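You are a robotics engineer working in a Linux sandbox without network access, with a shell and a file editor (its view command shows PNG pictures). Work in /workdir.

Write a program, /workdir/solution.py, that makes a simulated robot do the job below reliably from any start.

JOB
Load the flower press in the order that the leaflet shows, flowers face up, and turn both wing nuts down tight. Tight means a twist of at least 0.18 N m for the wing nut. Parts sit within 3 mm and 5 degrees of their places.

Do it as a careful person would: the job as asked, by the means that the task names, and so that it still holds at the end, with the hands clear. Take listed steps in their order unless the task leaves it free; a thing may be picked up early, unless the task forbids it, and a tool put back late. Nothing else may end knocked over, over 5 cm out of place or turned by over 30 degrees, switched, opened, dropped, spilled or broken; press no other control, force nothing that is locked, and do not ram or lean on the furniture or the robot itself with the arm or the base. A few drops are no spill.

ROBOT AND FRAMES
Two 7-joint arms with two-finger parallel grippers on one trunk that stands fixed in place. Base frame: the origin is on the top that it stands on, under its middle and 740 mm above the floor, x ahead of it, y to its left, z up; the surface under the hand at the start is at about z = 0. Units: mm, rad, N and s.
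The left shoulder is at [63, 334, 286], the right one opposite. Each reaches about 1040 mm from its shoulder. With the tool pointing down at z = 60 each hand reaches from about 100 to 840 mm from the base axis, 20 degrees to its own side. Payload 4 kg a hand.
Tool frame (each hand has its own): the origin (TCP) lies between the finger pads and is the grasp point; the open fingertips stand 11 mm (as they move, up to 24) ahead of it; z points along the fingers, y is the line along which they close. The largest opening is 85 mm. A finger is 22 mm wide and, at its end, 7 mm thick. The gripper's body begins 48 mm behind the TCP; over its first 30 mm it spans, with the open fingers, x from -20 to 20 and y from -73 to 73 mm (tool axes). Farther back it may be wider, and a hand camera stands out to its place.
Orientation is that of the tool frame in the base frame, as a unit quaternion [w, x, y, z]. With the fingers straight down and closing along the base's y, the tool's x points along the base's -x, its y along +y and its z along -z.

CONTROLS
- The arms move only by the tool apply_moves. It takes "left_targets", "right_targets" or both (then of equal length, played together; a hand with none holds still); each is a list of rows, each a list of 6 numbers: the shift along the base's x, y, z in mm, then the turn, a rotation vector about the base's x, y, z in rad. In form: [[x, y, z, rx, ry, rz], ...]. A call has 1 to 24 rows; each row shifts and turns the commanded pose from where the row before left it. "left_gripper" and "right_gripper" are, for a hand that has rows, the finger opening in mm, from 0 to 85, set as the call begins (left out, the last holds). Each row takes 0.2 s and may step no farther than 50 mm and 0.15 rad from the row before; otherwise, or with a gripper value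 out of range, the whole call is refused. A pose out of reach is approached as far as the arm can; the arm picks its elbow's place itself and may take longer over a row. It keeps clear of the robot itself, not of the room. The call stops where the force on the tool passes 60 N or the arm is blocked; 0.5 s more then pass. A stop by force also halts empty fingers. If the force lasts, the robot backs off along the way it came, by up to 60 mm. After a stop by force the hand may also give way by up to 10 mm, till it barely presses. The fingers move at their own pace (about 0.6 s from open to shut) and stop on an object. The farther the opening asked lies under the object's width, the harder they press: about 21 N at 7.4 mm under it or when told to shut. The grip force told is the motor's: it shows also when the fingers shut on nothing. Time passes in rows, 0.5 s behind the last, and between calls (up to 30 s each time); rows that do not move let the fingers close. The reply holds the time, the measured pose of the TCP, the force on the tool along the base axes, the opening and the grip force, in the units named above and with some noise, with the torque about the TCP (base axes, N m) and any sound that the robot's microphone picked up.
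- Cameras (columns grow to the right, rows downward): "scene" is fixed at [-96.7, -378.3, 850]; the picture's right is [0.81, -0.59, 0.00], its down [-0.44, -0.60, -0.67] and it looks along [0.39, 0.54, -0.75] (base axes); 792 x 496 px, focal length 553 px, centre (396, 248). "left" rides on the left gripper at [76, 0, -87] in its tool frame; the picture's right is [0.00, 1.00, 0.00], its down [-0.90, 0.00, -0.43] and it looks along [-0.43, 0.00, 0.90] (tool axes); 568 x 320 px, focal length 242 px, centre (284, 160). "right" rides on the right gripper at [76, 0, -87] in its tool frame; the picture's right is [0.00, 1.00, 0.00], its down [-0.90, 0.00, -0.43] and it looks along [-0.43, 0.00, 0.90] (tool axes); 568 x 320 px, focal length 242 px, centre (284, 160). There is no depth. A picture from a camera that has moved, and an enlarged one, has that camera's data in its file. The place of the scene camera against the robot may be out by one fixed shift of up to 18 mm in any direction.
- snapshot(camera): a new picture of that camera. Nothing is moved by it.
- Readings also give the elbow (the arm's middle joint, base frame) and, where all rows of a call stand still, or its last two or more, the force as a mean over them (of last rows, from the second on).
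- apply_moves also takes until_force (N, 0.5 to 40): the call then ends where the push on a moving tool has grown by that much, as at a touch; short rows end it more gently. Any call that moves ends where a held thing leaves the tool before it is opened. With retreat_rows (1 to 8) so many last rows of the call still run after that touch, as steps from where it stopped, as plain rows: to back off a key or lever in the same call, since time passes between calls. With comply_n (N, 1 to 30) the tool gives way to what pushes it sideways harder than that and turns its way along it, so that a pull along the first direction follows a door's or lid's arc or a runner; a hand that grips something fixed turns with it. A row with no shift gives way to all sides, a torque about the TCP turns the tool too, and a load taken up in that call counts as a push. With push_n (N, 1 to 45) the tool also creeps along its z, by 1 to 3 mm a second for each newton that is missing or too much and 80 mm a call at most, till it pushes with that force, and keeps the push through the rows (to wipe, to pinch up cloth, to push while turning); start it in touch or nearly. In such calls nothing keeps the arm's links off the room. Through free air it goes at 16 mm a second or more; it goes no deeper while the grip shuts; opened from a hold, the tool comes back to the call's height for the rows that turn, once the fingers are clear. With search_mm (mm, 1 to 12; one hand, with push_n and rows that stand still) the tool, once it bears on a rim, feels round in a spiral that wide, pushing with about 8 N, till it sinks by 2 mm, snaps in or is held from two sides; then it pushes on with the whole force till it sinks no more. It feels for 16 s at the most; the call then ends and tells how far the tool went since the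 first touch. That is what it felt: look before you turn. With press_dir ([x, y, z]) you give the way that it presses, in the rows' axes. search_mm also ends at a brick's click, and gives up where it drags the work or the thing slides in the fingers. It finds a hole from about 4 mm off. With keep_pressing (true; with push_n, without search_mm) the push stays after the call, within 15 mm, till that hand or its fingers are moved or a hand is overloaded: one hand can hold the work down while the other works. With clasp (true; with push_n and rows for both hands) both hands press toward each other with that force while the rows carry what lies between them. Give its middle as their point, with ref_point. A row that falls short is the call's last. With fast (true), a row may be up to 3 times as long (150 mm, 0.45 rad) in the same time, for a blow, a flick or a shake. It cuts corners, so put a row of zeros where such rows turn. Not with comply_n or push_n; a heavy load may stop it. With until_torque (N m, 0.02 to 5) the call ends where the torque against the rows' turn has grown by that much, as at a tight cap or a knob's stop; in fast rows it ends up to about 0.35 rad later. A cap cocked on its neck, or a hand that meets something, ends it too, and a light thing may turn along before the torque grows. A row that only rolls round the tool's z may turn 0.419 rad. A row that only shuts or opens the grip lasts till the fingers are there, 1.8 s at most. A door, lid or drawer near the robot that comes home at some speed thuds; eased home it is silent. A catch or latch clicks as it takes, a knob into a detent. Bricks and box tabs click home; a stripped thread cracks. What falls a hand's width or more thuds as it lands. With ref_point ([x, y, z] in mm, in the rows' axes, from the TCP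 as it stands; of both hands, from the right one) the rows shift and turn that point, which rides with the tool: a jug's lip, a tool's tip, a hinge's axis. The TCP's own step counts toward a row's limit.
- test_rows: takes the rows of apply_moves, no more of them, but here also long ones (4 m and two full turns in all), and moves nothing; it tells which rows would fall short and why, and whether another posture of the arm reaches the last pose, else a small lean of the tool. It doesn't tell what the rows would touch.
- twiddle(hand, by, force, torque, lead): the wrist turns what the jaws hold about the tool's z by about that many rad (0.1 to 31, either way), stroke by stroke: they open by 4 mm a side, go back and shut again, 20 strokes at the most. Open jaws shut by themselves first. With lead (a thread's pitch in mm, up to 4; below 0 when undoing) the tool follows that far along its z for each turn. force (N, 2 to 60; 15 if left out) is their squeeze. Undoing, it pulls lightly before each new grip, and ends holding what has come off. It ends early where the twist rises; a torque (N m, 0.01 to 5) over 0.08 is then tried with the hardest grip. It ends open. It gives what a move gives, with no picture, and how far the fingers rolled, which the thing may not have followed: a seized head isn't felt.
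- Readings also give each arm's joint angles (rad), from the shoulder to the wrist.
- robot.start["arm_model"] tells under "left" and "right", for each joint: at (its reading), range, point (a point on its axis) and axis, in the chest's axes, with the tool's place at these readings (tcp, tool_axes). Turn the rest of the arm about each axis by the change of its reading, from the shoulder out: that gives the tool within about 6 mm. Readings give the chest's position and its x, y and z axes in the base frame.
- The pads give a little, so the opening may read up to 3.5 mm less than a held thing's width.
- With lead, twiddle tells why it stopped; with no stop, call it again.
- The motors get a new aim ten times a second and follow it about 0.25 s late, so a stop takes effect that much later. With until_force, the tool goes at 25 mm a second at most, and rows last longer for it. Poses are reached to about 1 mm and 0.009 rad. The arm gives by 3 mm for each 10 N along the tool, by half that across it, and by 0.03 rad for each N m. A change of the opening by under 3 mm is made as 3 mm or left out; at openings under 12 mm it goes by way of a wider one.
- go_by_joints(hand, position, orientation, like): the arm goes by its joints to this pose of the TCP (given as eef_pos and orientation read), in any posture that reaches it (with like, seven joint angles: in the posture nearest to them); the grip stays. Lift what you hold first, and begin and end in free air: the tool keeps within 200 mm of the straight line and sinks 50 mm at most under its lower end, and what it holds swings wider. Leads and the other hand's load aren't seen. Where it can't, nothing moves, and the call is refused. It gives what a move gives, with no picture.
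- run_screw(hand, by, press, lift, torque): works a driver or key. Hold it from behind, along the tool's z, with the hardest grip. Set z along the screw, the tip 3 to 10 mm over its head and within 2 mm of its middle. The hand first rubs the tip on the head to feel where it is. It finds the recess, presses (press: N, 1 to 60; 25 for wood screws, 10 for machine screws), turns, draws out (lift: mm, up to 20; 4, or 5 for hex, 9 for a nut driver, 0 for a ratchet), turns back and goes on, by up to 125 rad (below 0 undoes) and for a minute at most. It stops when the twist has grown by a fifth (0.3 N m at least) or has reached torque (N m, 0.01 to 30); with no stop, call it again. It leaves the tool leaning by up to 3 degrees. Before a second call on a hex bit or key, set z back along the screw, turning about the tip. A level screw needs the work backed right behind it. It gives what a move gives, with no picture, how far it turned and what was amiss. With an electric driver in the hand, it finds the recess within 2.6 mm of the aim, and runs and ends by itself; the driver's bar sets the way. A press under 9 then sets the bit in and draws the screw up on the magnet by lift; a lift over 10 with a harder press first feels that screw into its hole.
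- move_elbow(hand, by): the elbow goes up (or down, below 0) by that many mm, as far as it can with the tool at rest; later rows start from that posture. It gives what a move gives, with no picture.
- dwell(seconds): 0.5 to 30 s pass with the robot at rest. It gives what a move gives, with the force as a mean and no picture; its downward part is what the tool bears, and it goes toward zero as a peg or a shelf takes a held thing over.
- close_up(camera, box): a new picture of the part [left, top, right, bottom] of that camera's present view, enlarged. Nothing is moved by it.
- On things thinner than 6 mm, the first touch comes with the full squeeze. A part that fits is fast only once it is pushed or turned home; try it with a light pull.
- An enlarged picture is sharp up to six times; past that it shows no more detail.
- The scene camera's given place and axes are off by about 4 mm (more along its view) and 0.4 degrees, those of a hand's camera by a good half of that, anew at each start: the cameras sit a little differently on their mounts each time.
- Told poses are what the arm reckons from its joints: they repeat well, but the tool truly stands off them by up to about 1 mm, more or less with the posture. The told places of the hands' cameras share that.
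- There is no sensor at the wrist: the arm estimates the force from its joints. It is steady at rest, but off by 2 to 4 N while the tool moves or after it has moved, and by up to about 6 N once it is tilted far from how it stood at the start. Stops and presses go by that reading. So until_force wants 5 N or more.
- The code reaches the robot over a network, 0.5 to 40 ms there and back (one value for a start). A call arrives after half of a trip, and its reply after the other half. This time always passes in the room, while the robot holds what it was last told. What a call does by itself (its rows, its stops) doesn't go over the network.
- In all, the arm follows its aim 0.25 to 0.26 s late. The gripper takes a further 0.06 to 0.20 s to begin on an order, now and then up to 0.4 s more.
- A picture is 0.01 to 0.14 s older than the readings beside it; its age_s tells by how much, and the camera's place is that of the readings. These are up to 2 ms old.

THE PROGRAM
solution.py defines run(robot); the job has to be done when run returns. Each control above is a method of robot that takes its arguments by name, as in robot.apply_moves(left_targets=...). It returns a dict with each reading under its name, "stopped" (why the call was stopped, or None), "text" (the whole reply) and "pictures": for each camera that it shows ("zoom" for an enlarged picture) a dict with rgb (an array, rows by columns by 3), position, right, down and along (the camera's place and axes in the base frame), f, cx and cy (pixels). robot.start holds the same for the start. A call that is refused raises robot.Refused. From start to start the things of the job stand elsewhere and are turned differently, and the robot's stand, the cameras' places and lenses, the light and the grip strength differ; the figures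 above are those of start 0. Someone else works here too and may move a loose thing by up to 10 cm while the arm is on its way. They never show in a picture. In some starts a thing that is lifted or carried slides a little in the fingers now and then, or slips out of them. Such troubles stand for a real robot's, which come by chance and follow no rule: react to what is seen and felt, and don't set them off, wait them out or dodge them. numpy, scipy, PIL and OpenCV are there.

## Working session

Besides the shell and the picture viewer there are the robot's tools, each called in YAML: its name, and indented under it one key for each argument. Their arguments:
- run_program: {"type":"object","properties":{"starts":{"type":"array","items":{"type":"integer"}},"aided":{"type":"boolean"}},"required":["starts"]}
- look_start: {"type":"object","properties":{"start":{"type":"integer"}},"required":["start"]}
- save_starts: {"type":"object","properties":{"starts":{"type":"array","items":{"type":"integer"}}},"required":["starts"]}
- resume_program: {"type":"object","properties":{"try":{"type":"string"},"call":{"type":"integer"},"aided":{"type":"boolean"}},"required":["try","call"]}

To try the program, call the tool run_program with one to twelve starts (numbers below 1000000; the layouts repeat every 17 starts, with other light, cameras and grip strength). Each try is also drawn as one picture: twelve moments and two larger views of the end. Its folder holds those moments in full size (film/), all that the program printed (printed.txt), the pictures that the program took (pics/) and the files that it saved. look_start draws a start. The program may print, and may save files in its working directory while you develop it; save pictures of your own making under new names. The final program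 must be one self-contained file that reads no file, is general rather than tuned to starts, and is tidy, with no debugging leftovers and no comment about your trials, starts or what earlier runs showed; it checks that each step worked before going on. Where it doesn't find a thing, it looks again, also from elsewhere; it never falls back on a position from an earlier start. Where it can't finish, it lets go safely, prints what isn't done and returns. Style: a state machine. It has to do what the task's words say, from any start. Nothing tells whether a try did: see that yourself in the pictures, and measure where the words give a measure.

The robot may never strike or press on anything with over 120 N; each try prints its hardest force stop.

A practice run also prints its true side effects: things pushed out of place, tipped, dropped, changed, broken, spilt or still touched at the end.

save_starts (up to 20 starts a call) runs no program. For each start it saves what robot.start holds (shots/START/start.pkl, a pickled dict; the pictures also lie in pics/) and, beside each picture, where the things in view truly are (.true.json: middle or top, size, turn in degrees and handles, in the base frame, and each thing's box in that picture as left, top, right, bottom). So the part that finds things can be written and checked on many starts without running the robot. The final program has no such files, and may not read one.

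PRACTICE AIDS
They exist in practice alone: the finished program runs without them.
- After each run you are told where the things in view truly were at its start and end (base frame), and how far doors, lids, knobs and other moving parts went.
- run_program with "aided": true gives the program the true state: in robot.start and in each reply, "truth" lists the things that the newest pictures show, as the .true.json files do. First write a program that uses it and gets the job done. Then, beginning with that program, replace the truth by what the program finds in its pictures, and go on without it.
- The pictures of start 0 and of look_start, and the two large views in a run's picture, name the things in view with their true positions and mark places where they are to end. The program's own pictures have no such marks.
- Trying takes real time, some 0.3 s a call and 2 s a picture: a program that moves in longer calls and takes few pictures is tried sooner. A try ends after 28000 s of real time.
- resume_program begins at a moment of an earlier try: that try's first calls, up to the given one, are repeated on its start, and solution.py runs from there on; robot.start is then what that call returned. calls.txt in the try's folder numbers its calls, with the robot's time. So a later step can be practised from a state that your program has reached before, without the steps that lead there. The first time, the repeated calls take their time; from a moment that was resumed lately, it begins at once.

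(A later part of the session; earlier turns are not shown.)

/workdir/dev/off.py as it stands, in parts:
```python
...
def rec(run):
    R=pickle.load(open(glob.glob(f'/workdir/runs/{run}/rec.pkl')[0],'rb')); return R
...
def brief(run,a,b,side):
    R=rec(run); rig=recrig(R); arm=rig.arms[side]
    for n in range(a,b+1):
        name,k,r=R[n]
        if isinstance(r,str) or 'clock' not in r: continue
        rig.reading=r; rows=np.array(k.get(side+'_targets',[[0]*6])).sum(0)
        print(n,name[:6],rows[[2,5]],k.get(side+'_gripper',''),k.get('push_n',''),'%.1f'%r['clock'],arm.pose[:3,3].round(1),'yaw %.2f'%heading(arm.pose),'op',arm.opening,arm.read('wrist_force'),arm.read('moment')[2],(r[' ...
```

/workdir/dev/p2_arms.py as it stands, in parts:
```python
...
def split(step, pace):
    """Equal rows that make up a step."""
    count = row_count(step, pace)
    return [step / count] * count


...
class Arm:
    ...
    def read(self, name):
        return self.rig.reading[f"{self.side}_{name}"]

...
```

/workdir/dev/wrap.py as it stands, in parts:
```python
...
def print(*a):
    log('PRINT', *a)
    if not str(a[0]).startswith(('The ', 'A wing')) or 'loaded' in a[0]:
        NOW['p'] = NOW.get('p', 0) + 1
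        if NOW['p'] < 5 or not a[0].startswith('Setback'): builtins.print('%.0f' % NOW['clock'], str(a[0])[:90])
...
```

```bash
cd /workdir && cat dev/p5c_shape.py dev/p6_grips.py dev/p7_bench.py; cat dev/off.py dev/lib.py
```

```text
# ---------------------------------------------------------------------------------------------
# Measuring poses by silhouettes
# ---------------------------------------------------------------------------------------------

@dataclass
class Shape:
    """Convex solids to paint in order (1 the thing, -1 its ground, 0 either), and what tells the two apart."""
    coats: list
    evidence: Callable

    def paint(self, view, pose):
        canvas = np.zeros(view.free.shape, np.int8)
        for solid, value in self.coats:
            pixels = np.clip(view.project(apply(pose, solid)), -9000, 9000)
            cv2.fillConvexPoly(canvas, cv2.convexHull(np.int32(pixels * 16)), value, shift=4)
        return canvas


def drum(radius, *heights):
    return np.vstack([circle(20) * radius + (0, 0, height) for height in heights])


def wing(side, margin):
    profile = np.array([(6, 6), (19.4, 13.2), (19.3, 17.7), (18.2, 20.4), (12, 21.3), (6.7, 9.5)])
    profile = profile + margin * np.sign(profile - profile.mean(axis=0))
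    return np.array([(side * x, y, z) for x, z in profile for y in (-1.65 - margin, 1.65 + margin)])


def yellower(view, ground):
    return (ground[1] - view.tones[..., 1] - 0.26) / 0.12


def whiter(view, ground):
    warmth, ground_warmth = view.tones[..., 0] - view.tones[..., 1], ground[0] - ground[1]
    return np.minimum((ground_warmth + 0.35) / 2 - warmth, view.tones[..., 2] - ground[2] + 0.45) / 0.08


def warm(view, _ground):
    return (view.tones[..., 0] - view.tones[..., 1] - 0.42) / 0.2


def layer_shape(kind):
    own = [LABEL[colour] for colour in (kind.colour, kind.marks) if colour]
    thing = Thing(kind, np.eye(4))
    return Shape([(thing.solid(7), -1), (thing.solid(), 1)], lambda view, _: 2.0 * np.isin(view.labels, own) - 1)


def loaded_press_shape():
    base, board = Thing(BASE, np.eye(4)), Thing(BOARD, shift(0, 0, STACK_TOP - BOARD.height))
    return Shape([(np.vstack([base.solid(6), board.solid(6)]), -1), (np.vstack([base.solid(), board.solid()]), 0),
                  (base.solid(), 1), (board.solid(), 1)], warm)


NUT_SHAPE = Shape([(drum(13.5, 0, 9), -1), (wing(-1, 2.5), -1), (wing(1, 2.5), -1), (drum(10.5, 0, 2.6), 1),
                   (drum(8.1, 0, NUT.height), 1), (wing(-1, 0), 1), (wing(1, 0), 1)], yellower)
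POST_SHAPE = Shape([(drum(6.5, -4, 2), -1), (drum(POST_RADIUS, -20, -6), 0),
                    (np.vstack([drum(POST_RADIUS, -8, -1.2), drum(POST_RADIUS - 1, 0)]), 1)], whiter)
PRESS_SHAPE = loaded_press_shape()


def climb(merit, moves):
    """The numbers, near zero, with the highest merit; they are sought by ever finer moves."""
    state = np.zeros(moves.shape[1])
    best = merit(state)
    for _ in range(5):
        for _ in range(12):
            before = state
            for move in (*moves, *-moves):
                if (value := merit(state + move)) > best:
                    state, best = state + move, value
            if state is before:
                break
            while (value := merit(2 * state - before)) > best:
                before, state, best = state, 2 * state - before, value
        moves = moves / 2
    return state


def fit_shape(views, shape, guesses, steps):
    """The pose, near the best of some guesses, whose silhouette agrees most with the pictures."""
    evidence = []
    for view in views:
        ground = view.tones[(shape.paint(view, guesses[0]) < 0) & (view.free > 0)]
        ground = np.median(ground, axis=0) if len(ground) else np.zeros(3)
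        evidence.append(np.float32(np.clip(shape.evidence(view, ground), -1, 1) * view.free))

    def merit(pose):
        canvases = [shape.paint(view, pose) for view in views]
        return sum(seen[canvas > 0].sum() - seen[canvas < 0].clip(0).sum() for canvas, seen in zip(canvases, evidence))

    def support(view, seen):
        canvas = shape.paint(view, pose) * view.free
        return min(np.sum(seen[canvas == value]) * value / max(np.sum(canvas == value), 100) for value in (1, -1))

    guess = max(guesses, key=merit)
    moves = np.diag(np.float64(steps))
    eye = apply(inverse(guess), np.mean([view.pose[:3, 3] for view in views], axis=0))
    moves[2, :3] = steps[2] * eye / np.linalg.norm(eye)
    pose = guess @ nudge(climb(lambda state: merit(guess @ nudge(state)), moves[np.nonzero(steps)]))
    return Fit(pose, (1 + min(map(support, views, evidence))) / 2)


def nut_poses(middle):
    """How a nut can lie with its middle at a point: upright, and on its side."""
    return [[flat_pose(*middle, yaw) @ turn(roll, 0, 0) @ shift(0, 0, -NUT_MIDDLE) for yaw in yaws]
            for roll, yaws in ((0.0, HALF_TURN[::2]), (1.85, 2 * HALF_TURN))]


def measure_nut(views, around):
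    """The pose of the nut that lies nearest to a point, however it lies."""
    firmness, pull = np.eye(3) * 1e-4, np.asarray(around) * 1e-4
    for view in views:
        rays = gold_patches(view, around[2])
        if not rays:
            return Fit(shift(*around), 0.0)
        eye = view.pose[:3, 3]
        ray = max(rays, key=lambda ray: ray @ (around - eye))
        across = np.eye(3) - np.outer(ray, ray)
        firmness, pull = firmness + across, pull + across @ eye
    upright, lying = nut_poses(np.linalg.solve(firmness, pull))
    fit = fit_shape(views, NUT_SHAPE, upright, (1.5, 1.5, 1.5, 0, 0, 0.1))
    others = [fit_shape(views, NUT_SHAPE, guesses, (1.5, 1.5, 1.5, 0.15, 0.15, 0.15)) for guesses in (upright, lying)]
    return max([fit] + others, key=lambda each: each.support + 0.03 * (each is fit))


def measure_layer(views, thing, spread=ANYHOW):
    """The pose of a card or board; its silhouette helps where the edges are not found near the guess."""
    outline = outline_of(thing.kind)
    fit = fit_edges(views, outline, thing.pose, spread)
    if fit.support > 0.75:
        return fit
    rough = fit_shape(views, layer_shape(thing.kind), [thing.pose], np.multiply(spread, 0.6))
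    return max(fit, fit_edges(views, outline, rough.pose, spread, 4.0), key=lambda each: each.support)


def settle(views, kind, fit):
    """A layer that is measured about level with the table or with a rest lies exactly so."""
    for level in (0.0, REST_HEIGHT):
        if tilt(fit.pose) < LEVEL and -3.0 < fit.pose[2, 3] - level < 3.3:
            flat = fit_edges(views, outline_of(kind), flat_pose(*fit.pose[:2, 3], level, heading(fit.pose)),
                             ON_TABLE, 3.0)
            return Fit(flat_pose(*flat.pose[:2, 3], level, heading(flat.pose)), fit.support, fit.doubt)
    return fit


# ---------------------------------------------------------------------------------------------
# Choosing a hand, a grip and places to look from
# ---------------------------------------------------------------------------------------------

# How high the fingertips stand over a gripped thing's underside.
NUT_TIPS, BACKED_TIPS, CARD_TIPS = 4.0, -1.2, -4.8
WINGS_CLEAR = 47.0


@dataclass(frozen=True)
class Grip:
    arm: Arm
    along: float
    yaw: float
    lean: float
    opening: float

    def hold(self, thing):
        """The tool's pose in the thing's frame, with the fingertips at most brushing the table."""
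        kind = thing.kind
        lowest = NUT_TIPS if kind is NUT else BACKED_TIPS if kind is BOARD or thing.backed else CARD_TIPS
        hold = (tool_pose(self.along, 0, lowest + FINGER_HALF_WIDTH * np.sin(self.lean), self.yaw, self.lean)
                @ shift(0, 0, -fingertip(kind.width)))
        tips = apply(thing.pose @ hold, finger_outline(kind.width))
        return raised(hold, max(0.0, BACKED_TIPS - tips[:, 2].min()))

    def pose(self, thing, above=0.0):
        return thing.pose @ raised(self.hold(thing), above)


def finger_outline(opening):
    """Points round both fingers, the tips' first."""
    return np.array([(x, side * (opening / 2 + y), fingertip(opening) - height)
                     for height, thickness in ((0, 7), (8, 9), (16, 13), (30, 19), (45, 25)) for side in (-1, 1)
                     for y in (0, thickness) for x in (-FINGER_HALF_WIDTH, 0, FINGER_HALF_WIDTH)])


def load_balls(kind, hold):
    """Balls that cover a held thing, in the tool frame."""
    end = kind.length / 2 - kind.width / 3
    balls = capsule((-end, 0, 0), (end, 0, 0), kind.width / 2, 6)
    return np.c_[apply(inverse(hold), balls[:, :3]), balls[:, 3]]


def easiest(arm, places, hold, kind):
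    """Of the poses that a held thing may be given, the one that the arm reaches best, as (strain, pose)."""
    load = load_balls(kind, hold)
    return min(((arm.strain(place @ hold, kind.width + 14, load), place) for place in places), key=first)


def easiest_stroke(arm, post):
    """The yaw at which a clockwise half turn on a post is best begun, as (strain, yaw)."""
    yaws = np.arange(24) * np.pi / 12
    poses = [tool_pose(post[0], post[1], post[2] + 18, yaw) for yaw in yaws]
    strains = np.array([arm.strain(pose, WINGS_CLEAR) for pose in poses])
    last_joint = np.array([arm.posture(pose)[0][6] for pose in poses])
    strains += 10 * (np.abs(last_joint - np.roll(last_joint, 1)) > np.pi)
    strokes = np.array([np.roll(strains, back) for back in range(-1, 13)])
    return min(zip(strokes.max(axis=0) + 0.2 * strokes.mean(axis=0), yaws))


def clutter(views, points):
    """The share of some points under which even the clearest picture shows more than the bare mat."""
    labels = [view.colours_at(points) for view in views]
    return min([np.mean(seen > LABEL["mat"]) for seen in labels if np.all(seen != UNSEEN)], default=0.0)


def choose_grip(arms, thing, obstacles, goal_strain, views=(), failed=()):
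    """The grip that is easiest at the thing and at its goal and leaves the fingers room, as (cost, grip)."""
    kind, best = thing.kind, (np.inf, None)
    if kind is NUT:
        choices = itertools.product(arms, (0,), (-NUT_FLAT, np.pi - NUT_FLAT), (0,), (40, 32, 26))
    elif kind is WINGS:
        choices = itertools.product(arms, (0,), (0,), (0,), (53, 48, 44))
    else:
        choices = itertools.product(arms, (0, -12, 12, -24, 24), (0, np.pi), (0, 0.2, 0.35, 0.5, 0.65),
                                    (kind.width + 14, kind.width + 9, kind.width + 5))
    for grip in itertools.starmap(Grip, choices):
        cost = (4.0 if thing.backed and kind is not BOARD else 0.8) * grip.lean + abs(grip.along) / 50
        cost += 0.4 * (grip.along * np.cos(grip.yaw) < -5 - 100 * grip.lean ** 2)
        cost += max(0, kind.width + 14 - grip.opening) / 25
        cost += np.linalg.norm(thing.place - grip.arm.shoulder) / 1500
        cost += sum(0.4 * (other.along == grip.along) + 0.2 * (other.opening == grip.opening)
                    for other in failed if other.arm is grip.arm)
        if cost >= best[0]:
            continue
        pose = grip.pose(thing)
        cost += 0.1 * abs(wrap(heading(pose) - heading(grip.arm.pose)))
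        fingers = apply(pose, finger_outline(grip.opening))
        room = min([other.distance(fingers).min() for other in obstacles], default=np.inf)
        cost += max(0.0, 4 - room) ** 2 / 8 + 2 * clutter(views, fingers[:12]) + grip.arm.strain(pose, grip.opening)
        if cost < best[0]:
            cost += 0.3 * grip.arm.strain(raised(pose, 120), grip.opening) + goal_strain(grip.arm, grip.hold(thing))
        if cost < best[0]:
            best = cost, grip
    return best


def wings_of(nut):
    """A toppled nut's wing tips, as a thing to grip; its x is the way that the nut's top points."""
    return Thing(WINGS, flat_pose(*apply(nut.pose, (0, 0, WING_TIP))[:2], max(nut.place[2] - 11, 0.0),
                                  np.arctan2(nut.pose[1, 2], nut.pose[0, 2])))


def turned_over(thing):
    """The same layer, described with its other face up."""
    return Thing(thing.kind, thing.pose @ shift(0, 0, thing.kind.height) @ DOWN)


def way_out(thing, obstacles):
    """The sideways shift that takes a card downhill, or else to where it has most room."""
    def room(way):
        edges = apply(thing.pose, grid(np.linspace(-80, 80, 9), (-27, 27), (0,))) + way
        return min(np.mean(np.minimum(other.distance(edges), 15)) for other in obstacles) - 5 * way[2]

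    return max((side * 40 * thing.pose[:3, 1] for side in ENDS), key=room) * (1, 1, 0)


def viewpoints(arm, pose, ahead, aside):
    """Two easy poses a good way apart, if possible one to each side of this one; the nearer comes first."""
    axes, pairs = turn(0, 0, heading(pose)), []
    for sides, up in itertools.product(((-aside, aside), (aside - 10, aside + 45), (10 - aside, -45 - aside)), (0, 50)):
        poses = [shift(*apply(axes, (ahead, side, up))) @ pose for side in sides]
        pairs.append((sum(arm.strain(each, arm.opening) for each in poses) + 0.8 * bool(sum(sides)) + up / 100, poses))
    return sorted(min(pairs, key=first)[1], key=arm.error)


def hover_pose(arm, point):
    """An easy pose of the tool at a point, not far from its present yaw."""
    poses = [tool_pose(*point, yaw, lean) for yaw in np.arange(12) * np.pi / 6 for lean in (0.0, 0.3)]
    return min(poses, key=lambda pose: arm.strain(pose) + 0.1 * np.linalg.norm(difference(pose, arm.pose)[3:]))


# ---------------------------------------------------------------------------------------------
# What is known about the table
# ---------------------------------------------------------------------------------------------

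MOVED = 20.0


class Bench:
    """The press, what it holds so far, and the loose things as they were last seen."""

    def __init__(self, rig):
        self.rig = rig
        self.leaflet = None
        self.press = None
        self.layers = 0
        self.nuts = {}
        self.loose = []
        self.spare_vent = np.zeros(3)
        self.bare = np.zeros(table_points(0).shape[:2], np.uint8)

    @property
    def top(self):
        return LAYERS[self.layers - 1] if self.layers else BASE

    @property
    def height(self):
        return BASE.height + sum(kind.height for kind in LAYERS[:self.layers])

    @property
    def wanted(self):
        return (LAYERS + (NUT,))[self.layers]

    @property
    def seat(self):
        """Where the next layer belongs."""
        return raised(self.press, self.height)

    def post(self, end):
        """The middle of a post's top."""
        return apply(self.press, (end * POST_X, 0, POST_TOP))

    def block(self, length, width, height, x=0.0):
        return Thing(Kind("block", length, width, height), self.press @ shift(x, 0, 0))

    def obstacles(self, thing):
        """What the fingers must not meet when they take this thing."""
        others = [other for other in self.loose if other.likeness > 0.6 and not same(other, thing)]
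        knobs = [Thing(KNOB, other.pose) for other in others if other.kind is BOARD]
        posts = [self.block(40, 40, 72, end * POST_X) if end in self.nuts else self.block(8, 8, POST_TOP, end * POST_X)
                 for end in ENDS]
        return others + knobs + posts + [Thing(BASE, self.press), self.block(BASE.length, BOARD.width, self.height)]

    def candidates(self):
        """The loose things that may be the next part. A violet blotter on its face looks like a vent card."""
        things = [thing for thing in self.loose if thing.kind is self.wanted]
        plain = [thing for thing in self.loose if thing.kind is VENT and thing.likeness > 0.6]
        if self.wanted is VIOLET and len(plain) > 1 and not any(thing.likeness > 0.6 for thing in things):
            plain.sort(key=lambda thing: np.linalg.norm(thing.place - self.spare_vent))
            things += [Thing(VIOLET, thing.pose, False, thing.likeness if rank else 0.4)
                       for rank, thing in enumerate(plain)]
        return [thing for thing in things if thing.likeness > 0.6 and self.in_press(thing)] or things

    def in_press(self, thing):
        return self.press is not None and np.linalg.norm(thing.place[:2] - self.press[:2, 3]) < 40

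    def note_room(self, views):
        """Find the walls and the leaflet, which the arms have to keep off."""
        self.rig.mat_corner[1] = min(self.rig.mat_corner[1], find_mat_edge(views))
        pose = find_leaflet(views)
        if pose is not None:
            self.leaflet, self.rig.furniture = pose, leaflet_balls(pose)

    def clean(self, view):
        """A picture less the leaflet, whose drawings look like the parts."""
        return view if self.leaflet is None else view.without(leaflet_solid(self.leaflet))

    def sight_press(self, views, least):
        """The press's rough pose, if some picture shows it well enough."""
        matches = [(find_press(self.clean(view), self.top, self.height), view) for view in views]
        (score, pose), _ = max(matches, key=lambda match: match[0][0] * match[1].trust)
        if score < least:
            return None
        return pose if self.press is None else aligned(pose, self.press)

    def off_press(self, pose):
        """How far the posts of a press at this pose are from where they are known to be."""
        return max(np.linalg.norm(apply(pose, (end * POST_X, 0, POST_TOP)) - self.post(end)) for end in ENDS)

    def fit_press(self, views, guess):
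        if self.top is BOARD:
            return fit_shape(views, PRESS_SHAPE, [guess], (2, 2, 0, 0, 0, 0.02))
        if self.layers:
            stack = [Thing(VENT, raised(guess, height)).solid(1.0) for height in (BASE.height, self.height - 4)]
            views = [view.without(np.vstack(stack)) for view in views]
        fit = fit_edges(views, outline_of(BASE), guess, ON_TABLE)
        return fit_edges(views, outline_of(BASE), self.press, UNMOVED, 3.0) if self.off_press(fit.pose) < 3 else fit

    def measure_press(self, views):
        """Measure the press where it was, or else where it now seems to be. Tells whether it has stayed."""
        fit = self.fit_press(views, self.press)
        seen = self.sight_press(views, 0.6) if fit.support < 0.85 else None
        if seen is not None:
            fit = max(fit, self.fit_press(views, seen), key=lambda each: each.support + 0.05 * (each is fit))
        log('press', fit.support, fit.doubt, fit.pose[:3, 3], np.degrees(heading(fit.pose)), seen is not None and self.off_press(seen))  #DBG
        if not fit.sound and (seen is None or self.off_press(seen) < MOVED):
            raise Trouble("the press is not where it was")
        pose = fit.pose if fit.sound else seen
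        stayed, self.press = self.off_press(pose) < MOVED, pose
        return stayed

    def is_loose(self, thing):
        """False for what is not needed any more, lies off the mat, or is only a sight of the press."""
        if thing.kind not in LAYERS[self.layers:] + (NUT,) or not self.rig.on_mat(thing.place):
            return False
        return thing.kind is self.wanted or not self.in_press(thing)

    def note(self, views):
        """Bring the press and the loose things up to date with some pictures."""
        seen = self.sight_press(views, 0.75)
        if seen is not None and (self.press is None or self.off_press(seen) > MOVED):
            self.press = seen
        posts = [self.block(44, 44, 80, end * POST_X).solid() for end in self.nuts]
        views = [self.clean(view).without(*posts) for view in views]
        things = [thing for thing in self.loose if not any(view.covers(thing) for view in views)]
        for view in views:
            labels = view.colours_at(table_points(0))
            self.bare[labels != UNSEEN] = labels[labels != UNSEEN] <= LABEL["mat"]
            for thing in find_layers(view) + find_nuts(view):
                thing.likeness *= view.trust
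                things.append(thing)
        self.loose = []
        for thing in sorted(filter(self.is_loose, things), key=lambda thing: -thing.likeness):
            if not any(same(thing, other) for other in self.loose):
                self.loose.append(thing)
        kinds = [thing.kind for thing in self.loose]
        if VIOLET in kinds and VENT in kinds:
            self.spare_vent = self.loose[kinds.index(VENT)].place

    def forget(self, thing):
        self.loose = [other for other in self.loose if not same(other, thing)]

    def free_spot(self, arm, pose):
        """A pose of the tool, given near the origin, moved along the table to where hand and load have room."""
        points = table_points(0)
        room = cv2.distanceTransform(self.bare * self.rig.on_mat(points), cv2.DIST_L2, 3) * RASTER
        balls = arm.hand(pose, FULL_OPENING, arm.load)
        balls, spots = balls[balls[:, 2] - balls[:, 3] < 50], []
        for (x, y, _), yaw in itertools.product(points[::4, ::4][room[::4, ::4] > 30], 2 * HALF_TURN[::2]):
            spot = flat_pose(x, y, 0, yaw)
            cells = np.int32((apply(spot, balls[:, :3]) - points[0, 0]) @ MAT_AXES[:3, 1::-1] / RASTER + 0.5)
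            least = np.min(room[tuple(np.clip(cells, 0, np.subtract(room.shape, 1)).T)] - balls[:, 3])
            spots.append((max(0, 30 - least) / 12 + np.linalg.norm(spot[:2, 3] - arm.pose[:2, 3]) / 800, spot @ pose))
        if not spots:
            raise Trouble("there is no free place on the table")
        return min(sorted(spots, key=first)[:600], key=lambda spot: spot[0] + arm.strain(spot[1]))[1]

    def seated(self, thing):
        """Whether a layer lies on the stack face up. Off a post it would be far more askew than this."""
        miss = difference(aligned(thing.pose, self.press), self.seat)
        return thing.face_up and np.all(np.abs(miss) < (11, 11, 9, 0.1, 0.1, 0.1))

    def left_to_do(self):
        steps = [f"the {kind.name} is not in the press" for kind in LAYERS[self.layers:]]
        return steps + ["a wing nut is not tight"] * (len(ENDS) - sum(self.nuts.values()))
exec(open('/workdir/dev/lib.py').read())
import os,types,time,json
exec(compile(''.join(open(f).read() for f in sorted(glob.glob('/workdir/dev/p[1-8]*_*.py'))),'parts','exec'))
RUNS=['014_start9','014_start4']+['015_start%d'%i for i in(0,12,1000,15,2,7,16,5)]
KINDS={k.name:k for k in LAYERS+(BASE,NUT)}
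def exact(run): return run+'/../'+run
def open_run(run):
    S=pickle.load(open(f'/workdir/runs/{run}/shots.pkl','rb')); n=int(run.split('start')[1])
    rig=Rig(types.SimpleNamespace(start=pickle.load(open(f'/workdir/shots/{n if os.path.exists(f"/workdir/shots/{n}") else n%17}/start.pkl','rb'))))
    return S,rig
def view(p,rig):
    p['rgb']=cv2.imdecode(p['png'],1); rig.reading=p['state']
    v=View(p,rig,rig.arms.get(p['cam'])); v.tag=p['tag']; v.truth=p['truth']; del p['rgb']; return v
def things(truth):
    out=[]
    for t in truth or []:
        if t['name'] in KINDS:
            th=Thing(KINDS[t['name']],flat_pose(*t['centre'][:2],t['centre'][2]-t['size'][2]/2-(.5 if t['size'][2]%2 else 0),np.radians(t['yaw']))); th.tilt=t['tilt']; out.append(th)
    return out
PAL=np.array([(70,90,130),(230,230,230),(0,180,0),(255,100,180),(130,0,255),(200,90,0),(240,220,120),(255,255,0),(0,0,0)])
def labelpic(v): return PAL[v.labels]*(0.35+.65*v.free[...,None])
def layout_truth(n):
    tr={}
    for f in sorted(glob.glob(f'/workdir/shots/{n%17}/pics/*.true.json')):
        for t in json.load(open(f))['things']: tr[t['name'],tuple(t['centre'])]=t
    return list(tr.values())
def drawfit(v,outline,pose,k=3):
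    im=cv2.resize(v.rgb,None,fx=k,fy=k,interpolation=cv2.INTER_CUBIC).clip(0,255).astype('u1'); n,(P,U,A,D)=trace(v,outline,pose,v.pose,1.0)
    for u in v.project(apply(pose,outline.points)): cv2.circle(im,tuple(np.int32((u+.5)*k)),1,(0,0,255),-1)
    m=np.sum((v.project(apply(pose,P))-U)*A,1)/D
    for u,mm in zip(U,m): cv2.circle(im,tuple(np.int32((u+.5)*k)),2,(0,255,0) if abs(mm)<2 else (255,0,0),-1)
    return im
def calibrate(S,rig,verbose=False):
    for h,a in rig.arms.items():
        V=[view(p,rig) for p in S if p['tag']=='calib' and p['cam']==h]
        if not V: continue
        T=[t for v in V for t in things(v.truth)]; b=[t for t in T if t.kind is BASE][0]; top=max([t.place[2]+t.kind.height for t in T if np.linalg.norm(t.place[:2]-b.place[:2])<8])
        if top>17: V=[v.without(apply(b.pose,grid((-95,95),(-27,27),(16,top)))) if 0 else v for v in V]
        t0=time.time(); F=fit_edges(V,outline_of(BASE),b.pose,ON_TABLE,calibrate=True); a.mount=F.mount
        if verbose: print(h,'top',top,'sup %.2f'%F.support,'base',difference(F.pose,b.pose)*[1,1,1,57,57,57],'mount',difference(F.mount,CAMERA_MOUNT)*[1,1,1,1e3,1e3,1e3],'single',np.array([(inverse(F.pose)@fit_edges([v],outline_of(BASE),F.pose,(10,10,5,.001,.001,.1)).pose)[:3,3] for v in V]).T.round(1).tolist(),'%.1fs'%(time.time()-t0))
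def drawshape(v,shape,pose,show=False):
    c=shape.paint(v,pose); im=v.rgb.copy()
    if show:
        g=np.median(v.tones[(c<0)&(v.free>0)],axis=0); im=np.dstack([127+127*np.clip(shape.evidence(v,g),-1,1)*v.free]*3)
    im[cv2.morphologyEx(np.uint8(c>0),cv2.MORPH_GRADIENT,np.ones((2,2)))>0]=(0,0,255); return im
def rec(run):
    R=pickle.load(open(glob.glob(f'/workdir/runs/{run}/rec.pkl')[0],'rb')); return R
def recview(R,n,rig):
    name,k,r=R[n]; p=dict(list(r['pictures'].values())[0]); p['rgb']=cv2.imdecode(p['rgb'],1)
    rig.reading=next(R[i][2] for i in range(n,-1,-1) if isinstance(R[i][2],dict) and 'clock' in R[i][2]); return View(p,rig,rig.arms.get(k.get('camera')))
def recrig(R): return Rig(types.SimpleNamespace(start=R[0][2]))
def calls(run,a,b,side):
    R=rec(run); rig=recrig(R); arm=rig.arms[side]
    for n in range(a,b+1):
        name,k,r=R[n]
        if isinstance(r,str): print(n,name,r); continue
        if 'clock' in r: rig.reading=r
        rows=np.array(k.get(side+'_targets',[[0]*6])); 
        print(n,name,len(rows),rows.sum(0),{a:b for a,b in k.items() if 'targets' not in a and a not in('position','orientation','like')},'->',arm.pose[:3,3],'yaw %.2f'%heading(arm.pose),np.array(arm.read('joint angles')),'st %.1f'%arm.strain(arm.pose),[l[:170] for l in r['text'].split('\n') if not l.startswith(('left_','right_','chest','clock','picture'))])
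def log(*a): pass
def snaps(R,a,b): return [n for n in range(a,b+1) if R[n][0] in('snapshot','close_up')]
def logmounts(run,rig):
    import re
    for l in open(f'/workdir/runs/{run}/log.txt'):
        if ' calibrate ' in l and 'STATE' not in l:
            d=np.array(re.findall(r'\[([^\]]*)\]',l)[1].split(),float)/[1,1,1,1e3,1e3,1e3]; rig.arms[l.split()[3]].mount=moved(CAMERA_MOUNT,d)
def opened(run):
    R=rec(run); rig=recrig(R); logmounts(run,rig); Bench(rig).note_room([recview([('s',{'camera':c},dict(R[0][2],pictures={c:R[0][2]['pictures'][c]}))],0,rig) for c in('scene','left','right')]); return R,rig
def brief(run,a,b,side):
    R=rec(run); rig=recrig(R); arm=rig.arms[side]
    for n in range(a,b+1):
        name,k,r=R[n]
        if isinstance(r,str) or 'clock' not in r: continue
        rig.reading=r; rows=np.array(k.get(side+'_targets',[[0]*6])).sum(0)
        print(n,name[:6],rows[[2,5]],k.get(side+'_gripper',''),k.get('push_n',''),'%.1f'%r['clock'],arm.pose[:3,3].round(1),'yaw %.2f'%heading(arm.pose),'op',arm.opening,arm.read('wrist_force'),arm.read('moment')[2],(r['stopped'] or '')[:25])
import pickle,cv2,numpy as np,glob,sys
np.set_printoptions(precision=2,suppress=True,linewidth=200)
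def load(run):
    S=pickle.load(open(glob.glob(f'/workdir/runs/{run}*/shots.pkl')[0],'rb'))
    for p in S: p['rgb']=cv2.imdecode(p['png'],1)
    return S
def sheet(ims,cols,w,out='/workdir/w/a.png',labels=None,h=None):
    h=h or int(w*320/568); R=[]
    for i,im in enumerate(ims):
        im=np.clip(im,0,255).astype('u1')
        if im.ndim==2: im=np.dstack([im]*3)
        k=min(w/im.shape[1],h/im.shape[0]); im=cv2.resize(im[:,:,::-1],None,fx=k,fy=k,interpolation=cv2.INTER_AREA if k<1 else cv2.INTER_CUBIC)
        c=np.zeros((h,w,3),'u1'); c[:im.shape[0],:im.shape[1]]=im[:h,:w]
        if labels: cv2.putText(c,str(labels[i]),(4,14),0,.5,(0,0,255),1)
        R.append(c)
    while len(R)%cols: R.append(R[0]*0)
    cv2.imwrite(out,np.vstack([np.hstack(R[i:i+cols]) for i in range(0,len(R),cols)]))
def sub(f,a,b):
    f=glob.glob('/workdir/dev/'+f+'_*.py')[0]; s=open(f).read(); assert s.count(a)==1,(f,s.count(a),a); open(f,'w').write(s.replace(a,b))
```

```bash
cd /workdir && awk '$1>=330' runs/020_start4/log.txt | cut -c1-210 | head -60
```

```text
 332  363 hold 0.93 0.00 0.17 [-0.13  0.    0.   -0.   -0.    0.01]
 332  363 STATE bring_nut
 332  363 stroke plan 0.00 0.00 -1
 336  368 press 0.88 0.00 [376.97 -32.89   1.02] 100.79 False
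 340  370 post 0.97 [ 391.59 -111.22   60.23] [-0.39  0.31  0.29]
 341  370 hold 0.91 0.00 0.33 [ 0.    0.    0.    0.   -0.    0.02]
 347  375 STOP apply_moves stopped in row 2 (left hand): the force on the tool changed by as much as was asked; the commanded pose now lies on the row's line, as far along as th
 347  375 nut down [ 0.83 -0.16  2.48] [0.8, 0.6, 2.3]
 348  377 searched {} [ 1.07 -0.16  2.28]
 349  394 searched {'search_mm': 3.0} [ 3.6  -1.76  2.29]
 349  394 PRINT Setback: the wing nut does not go onto its post
 349  394 STATE recover
 351  396 STATE survey
 360  406 survey [344.01 -27.62   0.  ] ('wing', [297.0, -222.0], 1.0, True) ('wing', [403.0, -87.0], 0.97, True) ('wing', [405.0, -187.0], 0.86, True) ('wing', [424.0, -133.0], 0.76, True) ('wing', [362.0, -10
 360  406 STATE choose
 360  406 choose wing nut [ 405.37 -186.66    0.  ] True 0.84 right 0 -0.39 0 40
 360  406 STATE examine
 363  410 STATE choose
 363  410 choose wing nut [ 296.62 -221.62    0.  ] True 1.59 left 0 2.75 0 40
 363  410 STATE examine
 375  432 REFUSED go_by_joints it found no way there; nothing moved
 375  432 PRINT Setback: the left hand has no way there: it found no way there; nothing moved
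 375  432 STATE recover
 375  432 STATE survey
 387  449 survey [344.01 -27.62   0.  ] ('wing', [403.0, -87.0], 1.0, True) ('wing', [297.0, -222.0], 0.92, True) ('wing', [424.0, -133.0], 0.76, True) ('wing', [361.0, -105.0], 0.44, True)
 387  449 STATE choose
 387  449 choose wing nut [ 424.26 -132.66    0.  ] True 1.17 right 0 -0.39 0 32
 387  449 STATE examine
 390  453 STATE choose
 390  453 choose wing nut [355.51 237.58   0.  ] True 2.25 right 0 -0.39 0 40
 390  453 STATE examine
 393  457 STATE choose
 393  457 choose wing nut [365.7  -99.07   0.  ] True 2.40 right 0 -0.39 0 40
 393  457 STATE examine
 400  463 measure wing nut 0.88 0.00 [ 393.17 -112.59   56.38] [0. 0.] True
 400  463 STATE pick
 400  463 pick 1.64 0 -0.39 0 40
 403  466 measure wing nut 0.85 0.00 [ 393.08 -112.55   56.54] [-0.36  0.  ] True
 405  468 down -0.25 0.71
 406  470 PRINT Setback: the fingers did not close on the wing nut as they should
 406  470 STATE recover
 408  472 STATE survey
 414  476 survey [344.01 -27.62   0.  ] ('wing', [403.0, -86.0], 1.0, True) ('wing', [298.0, -223.0], 0.94, True) ('wing', [420.0, -133.0], 0.85, True) ('wing', [406.0, -183.0], 0.75, True) ('wing', [364.0, -10
 414  476 STATE choose
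 414  476 choose wing nut [403.44 -86.35   0.  ] True 2.44 right 0 -0.39 0 40
 414  476 STATE examine
 417  480 STATE choose
 417  480 choose wing nut [317.33 329.24   0.  ] True 2.59 right 0 -0.39 0 40
 417  480 STATE examine
 420  485 STATE choose
 420  485 choose wing nut [ 296.45 -223.16    0.  ] True 2.96 right 0 -0.39 0 40
 420  485 STATE examine
 428  494 measure wing nut 0.90 0.00 [ 295.38 -221.51    0.85] [46.79  0.  ] True
 428  494 STATE pick
 428  494 pick 3.03 0 -0.39 0 40
 431  497 measure wing nut 0.90 0.00 [ 295.52 -221.68    1.65] [47.15  0.  ] True
 435  502 down -0.86 2.06
 438  504 hold 0.58 0.00 14.46 [ 9.75  0.    0.   -0.    0.    0.42]
 438  504 PRINT Setback: the wing nut does not lie well in the fingers
 438  504 STATE recover
```

View /workdir/runs/020_start4/film.png

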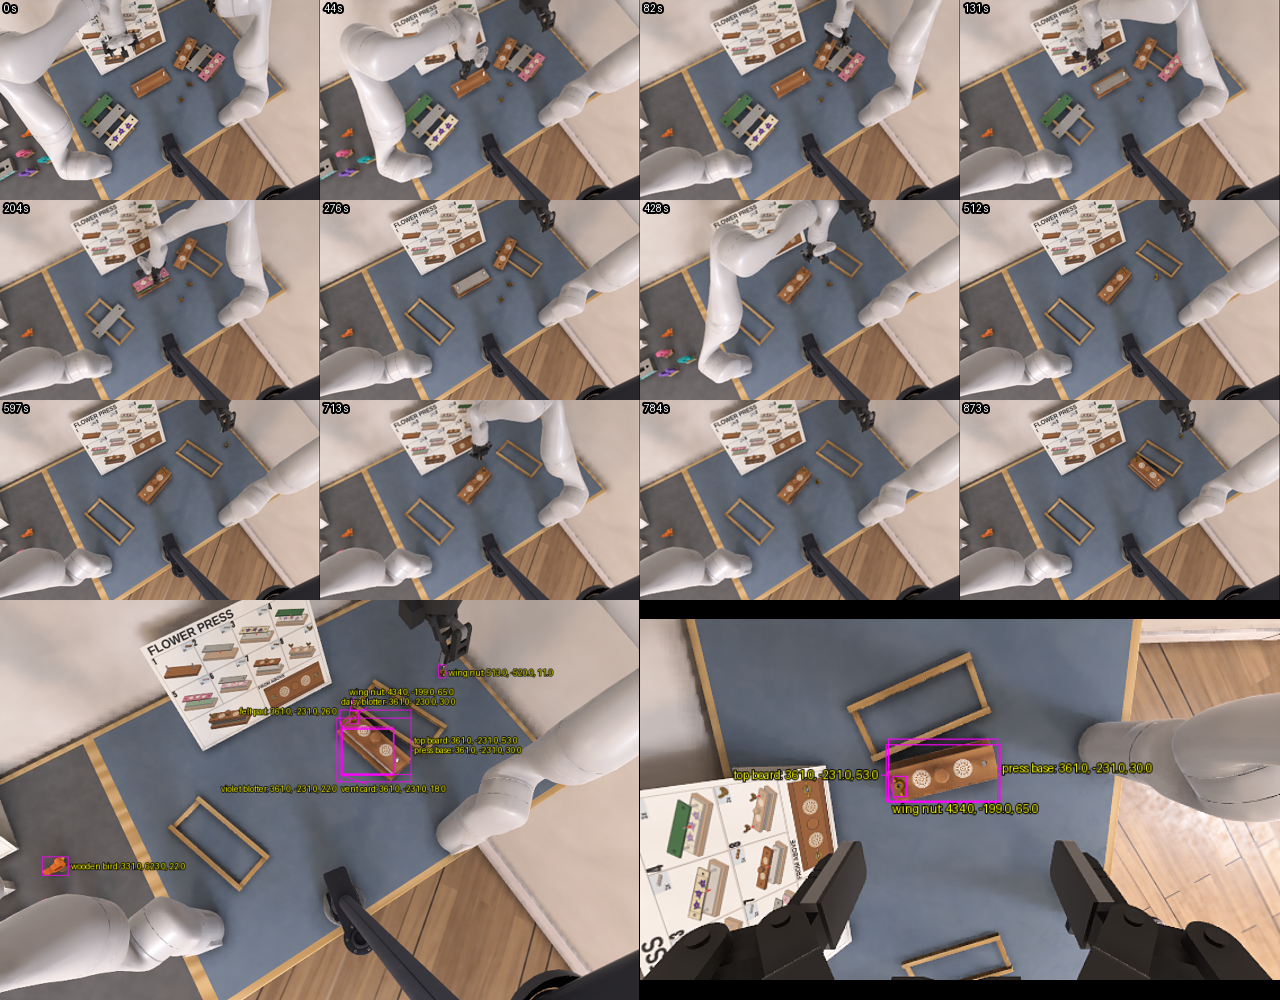

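```bash
cd /workdir && python3 - <<'E'
exec(open('dev/off.py').read())
brief('020_start4',371,397,'left')
R=rec('020_start4')
for n in (375,377,378,394): print(n,R[n][1], [l for l in R[n][2]['text'].split('\n') if not l.startswith(('left_','right_','chest','clock','picture'))])
E
grep -h "nut down\|searched\| post " runs/020_*/log.txt runs/019_*/log.txt | cut -c1-150
```

```text
371 apply_ [-41.45  -0.84] 40.0  425.6 [ 374.7 -153.1  201.7] yaw -3.08 op 39.6 [2.3, 2.8, 2.8] 0.18 
372 move_e [0 0]   426.8 [ 374.6 -153.1  201.7] yaw -3.09 op 39.6 [1.0, 0.4, 0.8] 0.16 
373 apply_ [-22.89  -0.45] 40.0  427.5 [ 374.6 -153.1  201.7] yaw -3.09 op 39.6 [1.0, 0.3, 0.8] 0.15 
374 apply_ [148.3   0. ]   431.6 [ 374.7 -153.1  239. ] yaw -3.09 op 39.6 [1.2, -0.7, 3.3] 0.01 
376 move_e [0 0]   432.6 [ 374.7 -153.1  239.3] yaw -3.09 op 39.6 [1.2, -1.2, 2.4] 0.05 
377 move_e [0 0]   433.4 [ 374.7 -153.1  239.2] yaw -3.09 op 39.6 [1.2, -1.2, 2.5] 0.07 
378 apply_ [37.83  0.91] 85.0  436.1 [482.4  11.4 275.8] yaw -2.17 op 84.7 [1.8, 0.2, 0.0] 0.33 
379 move_e [0 0]   439.2 [482.5  11.  276.3] yaw -2.17 op 84.7 [1.6, 1.1, 1.4] 0.36 
380 apply_ [38.75  0.92] 85.0  441.1 [519.  191.4 314.4] yaw -1.25 op 84.7 [3.2, 0.2, 2.5] 0.29 
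381 apply_ [38.68  0.91] 85.0  443.1 [491.6 352.7 353.2] yaw -0.34 op 84.7 [1.0, -0.4, 1.3] 0.13 
382 apply_ [37.91  0.91] 85.0  445.0 [410.8 480.6 390.6] yaw 0.57 op 84.7 [2.5, 0.2, 0.7] 0.25 
383 apply_ [38.54  0.91] 85.0  446.9 [303.1 557.5 428.6] yaw 1.49 op 84.7 [2.2, -0.2, 1.5] 0.03 
384 apply_ [11.4   0.26] 85.0  448.6 [271.  569.9 440.3] yaw 1.75 op 84.7 [1.6, 0.6, 0.4] 0.14 
388 apply_ [0 0]   451.9 [271.  569.9 440.4] yaw 1.75 op 84.7 [1.7, 0.8, 0.5] 0.13 
389 apply_ [0 0]   452.9 [270.9 569.9 440.4] yaw 1.75 op 84.7 [1.6, 0.9, 0.5] 0.13 
391 apply_ [0 0]   455.4 [270.9 570.  440.4] yaw 1.75 op 84.7 [1.7, 0.8, 0.4] 0.14 
392 apply_ [0 0]   456.9 [271.  569.9 440.4] yaw 1.75 op 84.7 [1.6, 0.7, 0.5] 0.13 
394 apply_ [0 0]   459.3 [271.  569.9 440.3] yaw 1.75 op 84.7 [1.3, 1.1, 0.6] 0.19 
395 apply_ [0 0]   460.4 [271.1 569.9 440.3] yaw 1.75 op 84.7 [1.4, 1.1, 0.4] 0.2 
397 apply_ [0 0]   461.8 [270.9 570.  440.4] yaw 1.75 op 84.7 [1.5, 1.3, 0.4] 0.2 
 340  369 post 0.96 [334.55 -92.07  59.61] [0.17 0.94 0.3 ]
 347  375 nut down [ 0.41 -0.59 -3.17] [0.3, -1.1, -1.4]
 750  777 post 0.96 [272.74  55.09  58.65] [-0.63  0.54 -0.59]
 790  824 post 0.97 [272.83  55.21  59.  ] [-0.23  0.66 -0.23]
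 867  916 post 0.98 [272.54  55.43  59.58] [-0.68  1.22  0.58]
 906  958 post 0.95 [272.5  55.2  58. ] [-0.18  1.77 -1.  ]
 913  963 nut down [ 0.2  -0.67 -2.34] [1.8, -1.7, -0.3]
 914  964 searched {} [ 0.15 -0.83 -4.44]
 298  320 post 0.98 [356.18  67.27  60.07] [-0.15 -1.12  0.35]
 305  325 nut down [-0.41 -0.23 -3.92] [-0.2, 2.0, 2.7]
 667  686 post 0.95 [326.73 222.83  59.18] [-0.29  0.97 -0.47]
 673  690 nut down [ 0.17  0.19 -2.78] [-2.8, -0.6, 4.3]
 613  699 post 0.94 [183.66   1.93  59.4 ] [-0.54 -0.18  0.24]
 655  743 post 0.95 [183.79   2.14  59.81] [-1.36  0.45  0.65]
 717  810 post 0.96 [183.6    2.    60.17] [-1.17 -0.01  1.  ]
 754  850 post 0.92 [183.74   1.63  58.93] [-0.77 -0.07 -0.24]
 761  855 nut down [ 0.22 -0.31 -2.91] [1.9, 0.7, 3.0]
1344 1488 post 0.96 [ 61.09 103.31  60.18] [-1.37  0.78  1.06]
1412 1563 post 0.93 [ 61.52 102.89  58.17] [-1.48 -0.24 -0.95]
1489 1650 post 0.96 [ 61.45 103.16  59.36] [-0.81  0.31  0.24]
 366  392 post 0.98 [335.74 -16.18  60.38] [0.42 0.24 0.71]
 467  515 post 0.97 [334.69 -16.91  59.26] [-0.03  0.56 -0.41]
 474  521 nut down [-0.08 -0.21 -2.17] [-0.5, 0.0, 3.1]
 475  522 searched {} [-0.02 -0.31 -2.17]
 476  539 searched {'search_mm': 3.0} [-3.26 -0.31 -3.06]
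 972 1064 post 0.98 [319.06 141.99  59.23] [-0.17 -0.1   0.23]
1069 1188 post 0.97 [318.86 141.85  58.59] [-0.34 -0.73 -0.41]
1076 1193 nut down [ 0.15  0.24 -2.48] [0.7, -0.3, 2.4]
 340  370 post 0.97 [ 391.59 -111.22   60.23] [-0.39  0.31  0.29]
 347  375 nut down [ 0.83 -0.16  2.48] [0.8, 0.6, 2.3]
 348  377 searched {} [ 1.07 -0.16  2.28]
 349  394 searched {'search_mm': 3.0} [ 3.6  -1.76  2.29]
 543  637 post 0.39 [ 393.18 -113.31   57.35] [-0.96  0.17 -1.65]
 543  637 PRINT Setback: the post is not where it was
 607  708 post 0.39 [ 393.26 -113.58   57.89] [ 0.43 -1.79 -1.11]
 607  708 PRINT Setback: the post is not where it was
 663  772 post 0.39 [ 391.69 -112.59   57.83] [-0.43  0.06 -1.17]
 663  772 PRINT Setback: the post is not where it was
 739  856 post 0.21 [356.86 -98.9   60.88] [-10.06  -4.25   1.88]
 739  856 PRINT Setback: the post is not where it was
 478  516 post 0.96 [245.98 118.61  59.59] [-1.29  0.83  0.59]
 485  521 nut down [-0.13 -0.22 -3.49] [1.6, 0.4, 0.4]
 883  920 post 0.97 [189.77 283.98  60.85] [0.35 1.72 1.85]
 890  925 nut down [ 0.18  0.65 -0.75] [-0.5, 0.3, 4.1]
 891  942 searched [ 0.01 -1.38 -7.44] 0.33, 1.082, 0.302, 1.117, 0.309]
 328  353 post 0.97 [334.03 -91.26  60.65] [0.57 0.12 1.65]
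 334  357 nut down [-0.4   0.1  -3.53] [-1.7, 0.9, -0.3]
 305  321 post 0.96 [356.99  68.25  59.93] [-0.73  1.11  0.93]
 312  326 nut down [-0.69 -0.63 -4.16] [0.8, 1.5, -2.7]
 715  714 post 0.97 [376.53 225.88  59.59] [-0.55  1.95  0.59]
 722  719 nut down [-1.12  1.05 -1.26] [-0.2, 2.1, 5.2]
 723  736 searched [-4.05 -2.76 -6.46] 004, 0.178, 1.161, 0.688]
 316  350 post 0.97 [336.23 -15.42  59.77] [-0.32  1.4   0.77]
 321  354 nut down [-0.21 -0.   -2.9 ] [2.0, 0.2, 0.9]
 870  765 post 0.97 [321.75 147.5   59.82] [ 0.3  -1.11  0.82]
 877  770 nut down [-0.5   0.06 -2.51] [0.4, -1.5, 1.1]
 351  387 post 0.97 [ 392.86 -109.89   59.82] [0.06 0.89 0.82]
 358  392 nut down [-0.06  0.12 -3.37] [2.5, 1.6, 1.9]
 960  856 post 0.95 [393.53  41.14  58.77] [-0.21 -0.53 -0.23]
 967  862 nut down [0.46 0.57 0.15] [2.6, 2.1, 1.9]
 968  879 searched [-5.42  0.77 -5.14]  0.405, 1.477, 0.22, 1.784, -1.862]Traceback (most recent call last):
  File "<stdin>", line 4, in <module>
TypeError: string indices must be integers, not 'str'
```

```bash
cd /workdir && awk '$2>=504' runs/020_start4/log.txt | grep -v STATE | cut -c1-170 | head -90
```

```text
 438  504 hold 0.58 0.00 14.46 [ 9.75  0.    0.   -0.    0.    0.42]
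 438  504 PRINT Setback: the wing nut does not lie well in the fingers
 439  505 STOP apply_moves stopped in row 1 (right hand): the held thing left the tool; the commanded pose is now the measured one
 439  505 PRINT Setback: the right hand stopped in row 1 (right hand): the held thing left the tool
 447  512 survey [344.01 -27.62   0.  ] ('wing', [400.0, -88.0], 1.0, True) ('wing', [323.0, -277.0], 0.83, True) ('wing', [423.0, -133.0], 0.83, True) ('wing', [406.0, -
 447  512 choose wing nut [ 322.89 -277.42    0.  ] True 2.24 right 0 -0.39 0 40
 454  519 measure wing nut 0.74 0.00 [ 317.69 -281.21   11.59] [147.65 129.49] False
 454  519 right 1.65 left 53
 466  539 REFUSED go_by_joints it found no way there; nothing moved
 466  539 PRINT Setback: the left hand has no way there: it found no way there; nothing moved
 477  553 survey [345.28 -32.6    0.  ] ('wing', [402.0, -88.0], 1.0, True) ('wing', [422.0, -133.0], 0.85, True) ('wing', [323.0, -278.0], 0.83, True)
 477  553 choose wing nut [ 322.74 -277.91    0.  ] True 3.25 right 0 -0.39 0 40
 484  560 measure wing nut 0.74 0.00 [ 318.44 -281.65   11.96] [148.11 127.13] False
 484  560 right 2.88 right 53
 489  568 down -0.09 0.91
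 491  571 spot [ 442.7  -519.31   24.18] -2.62 2.44
 509  596 survey [345.28 -32.6    0.  ] ('wing', [403.0, -89.0], 1.0, True) ('wing', [423.0, -133.0], 0.83, True) ('wing', [445.0, -535.0], 0.76, True) ('wing', [405.0, -
 509  596 choose wing nut [ 445.21 -534.77    0.  ] True 1.54 right 0 -0.39 0 40
 512  601 choose wing nut [360.18 -10.08   0.  ] True 3.27 right 0 -0.39 0 40
 515  606 choose wing nut [ 445.91 -520.98    0.  ] True 1.76 right 0 -0.39 0 32
 522  614 measure wing nut 0.89 0.00 [ 444.97 -521.3     0.75] [112.16   0.  ] True
 522  614 pick 1.94 0 -0.39 0 32
 527  621 measure wing nut 0.89 0.00 [ 445.2  -521.09    0.85] [111.09   0.  ] True
 531  625 down -1.25 1.46
 534  628 hold 0.87 0.00 1.21 [ 0.75 -0.   -0.    0.   -0.    0.06]
 534  628 stroke plan 0.00 1.57 -1
 537  633 press 0.89 0.00 [351.54 -42.53   0.  ] 121.33 False
 537  633 stroke plan 0.00 1.57 -1
 539  634 press 0.90 0.00 [352.55 -45.14   0.  ] 121.33 False
 543  637 post 0.39 [ 393.18 -113.31   57.35] [-0.96  0.17 -1.65]
 543  637 PRINT Setback: the post is not where it was
 556  654 survey [352.55 -45.14   0.  ] ('wing', [405.0, -86.0], 0.94, True) ('wing', [425.0, -174.0], 0.85, True) ('wing', [422.0, -133.0], 0.85, True) ('wing', [362.0, 
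 556  654 choose wing nut [ 424.94 -174.4     0.  ] True 2.28 right 0 -0.39 0 32
 563  660 measure wing nut 0.89 0.00 [ 425.39 -166.5     2.22] [147.14   0.  ] True
 563  660 pick 0.38 0 2.75 0 40
 566  664 measure wing nut 0.89 0.00 [ 425.22 -166.55    1.89] [146.78   0.  ] True
 568  667 down 0.00 0.84
 569  669 PRINT Setback: the fingers did not close on the wing nut as they should
 577  676 survey [352.55 -45.14   0.  ] ('wing', [421.0, -133.0], 0.85, True) ('wing', [429.0, -175.0], 0.76, True) ('wing', [363.0, -106.0], 0.64, True)
 577  676 choose wing nut [ 428.95 -175.3     0.  ] True 2.56 right 0 -0.39 0 32
 584  683 measure wing nut 0.91 0.00 [ 427.98 -166.66    0.61] [124.3   0. ] True
 584  683 pick 1.83 0 2.75 0 32
 589  689 measure wing nut 0.90 0.00 [ 427.72 -166.45    0.52] [124.3   0. ] True
 593  693 down 0.07 0.56
 596  696 hold 0.79 0.00 1.12 [0.94 0.   0.   0.   0.   0.02]
 596  696 stroke plan 0.00 1.57 -1
 603  705 press 0.89 0.00 [351.23 -43.46   0.  ] 121.33 False
 607  708 post 0.39 [ 393.26 -113.58   57.89] [ 0.43 -1.79 -1.11]
 607  708 PRINT Setback: the post is not where it was
 618  722 survey [351.23 -43.46   0.  ] ('wing', [401.0, -88.0], 1.0, True) ('wing', [482.0, -121.0], 0.89, True) ('wing', [422.0, -133.0], 0.83, True) ('wing', [405.0, -
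 618  722 choose wing nut [ 482.19 -121.44    0.  ] True 0.80 right 0 -0.39 0 40
 625  730 measure wing nut 0.89 0.00 [ 483.26 -122.95    2.39] [28.57  0.  ] True
 625  730 pick 0.44 0 -0.39 0 40
 628  732 measure wing nut 0.89 0.00 [ 483.37 -123.02    2.82] [28.57  0.  ] True
 630  735 down -0.12 0.47
 631  736 PRINT Setback: the fingers did not close on the wing nut as they should
 639  744 survey [351.23 -43.46   0.  ] ('wing', [402.0, -89.0], 1.0, True) ('wing', [482.0, -121.0], 0.97, True) ('wing', [422.0, -133.0], 0.85, True) ('wing', [405.0, -
 639  744 choose wing nut [ 482.38 -120.78    0.  ] True 1.75 left 0 -0.39 0 40
 649  758 measure wing nut 0.93 0.00 [ 482.77 -123.31    1.16] [5.73 0.  ] True
 649  758 pick 1.46 0 -0.39 0 40
 652  762 measure wing nut 0.91 0.00 [ 482.81 -123.16    1.25] [5.73 0.  ] True
 654  765 down 0.44 0.71
 657  768 hold 0.88 0.00 0.26 [-0.12  0.    0.    0.    0.    0.01]
 657  768 stroke plan 0.00 0.00 -1
 659  770 press 0.89 0.00 [351.21 -43.91   0.  ] 120.76 False
 663  772 post 0.39 [ 391.69 -112.59   57.83] [-0.43  0.06 -1.17]
 663  772 PRINT Setback: the post is not where it was
 674  784 survey [351.21 -43.91   0.  ] ('wing', [402.0, -89.0], 1.0, True) ('wing', [407.0, -189.0], 0.86, True) ('wing', [333.0, -170.0], 0.83, True) ('wing', [423.0, -
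 674  784 choose wing nut [ 333.15 -170.06    0.  ] True 1.15 right 0 -0.39 0 40
 681  791 measure wing nut 0.73 0.00 [ 329.75 -160.87    1.26] [16.09 71.62] False
 681  791 right 0.99 right 48
 688  800 down -0.13 0.64
 690  803 spot [ 513.12 -520.5    21.78] -2.09 2.44
 704  824 survey [351.21 -43.91   0.  ] ('wing', [402.0, -89.0], 1.0, True) ('wing', [420.0, -133.0], 0.85, True) ('wing', [411.0, -188.0], 0.69, True) ('wing', [362.0, -
 704  824 choose wing nut [ 410.66 -188.17    0.  ] True 2.74 right 0 -0.39 0 32
 707  828 choose wing nut [371.81 -86.1    0.  ] True 2.49 right 0 -0.39 0 40
 714  833 measure wing nut 0.89 0.00 [ 392.56 -112.12   56.09] [157.84   0.  ] True
 714  833 pick 1.74 0 2.75 0 32
 717  836 measure wing nut 0.85 0.00 [ 392.29 -111.9    55.93] [157.12   0.  ] True
 719  839 down 0.37 0.87
 722  841 hold 0.81 0.00 1.03 [-0.5   0.    0.    0.    0.    0.05]
 722  841 stroke plan 0.00 1.57 -1
 729  850 press 0.78 0.00 [ 352.06 -178.03    0.  ] 69.05 149.83
 729  850 stroke plan 0.00 1.57 1
 735  854 press 0.72 0.00 [ 345.14 -171.63    0.  ] 74.20 False
 739  856 post 0.21 [356.86 -98.9   60.88] [-10.06  -4.25   1.88]
 739  856 PRINT Setback: the post is not where it was
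 746  867 STOP apply_moves stopped in row 1 (right hand): the force on the tool passed its limit at 79 N (the readings are from after the stop); the commanded pose is now
 746  867 PRINT Setback: the right hand stopped in row 1 (right hand): the force on the tool passed its limit at 79 N (the readings are from after the stop)
 746  867 PRINT Giving up: 'recover' keeps failing.
```

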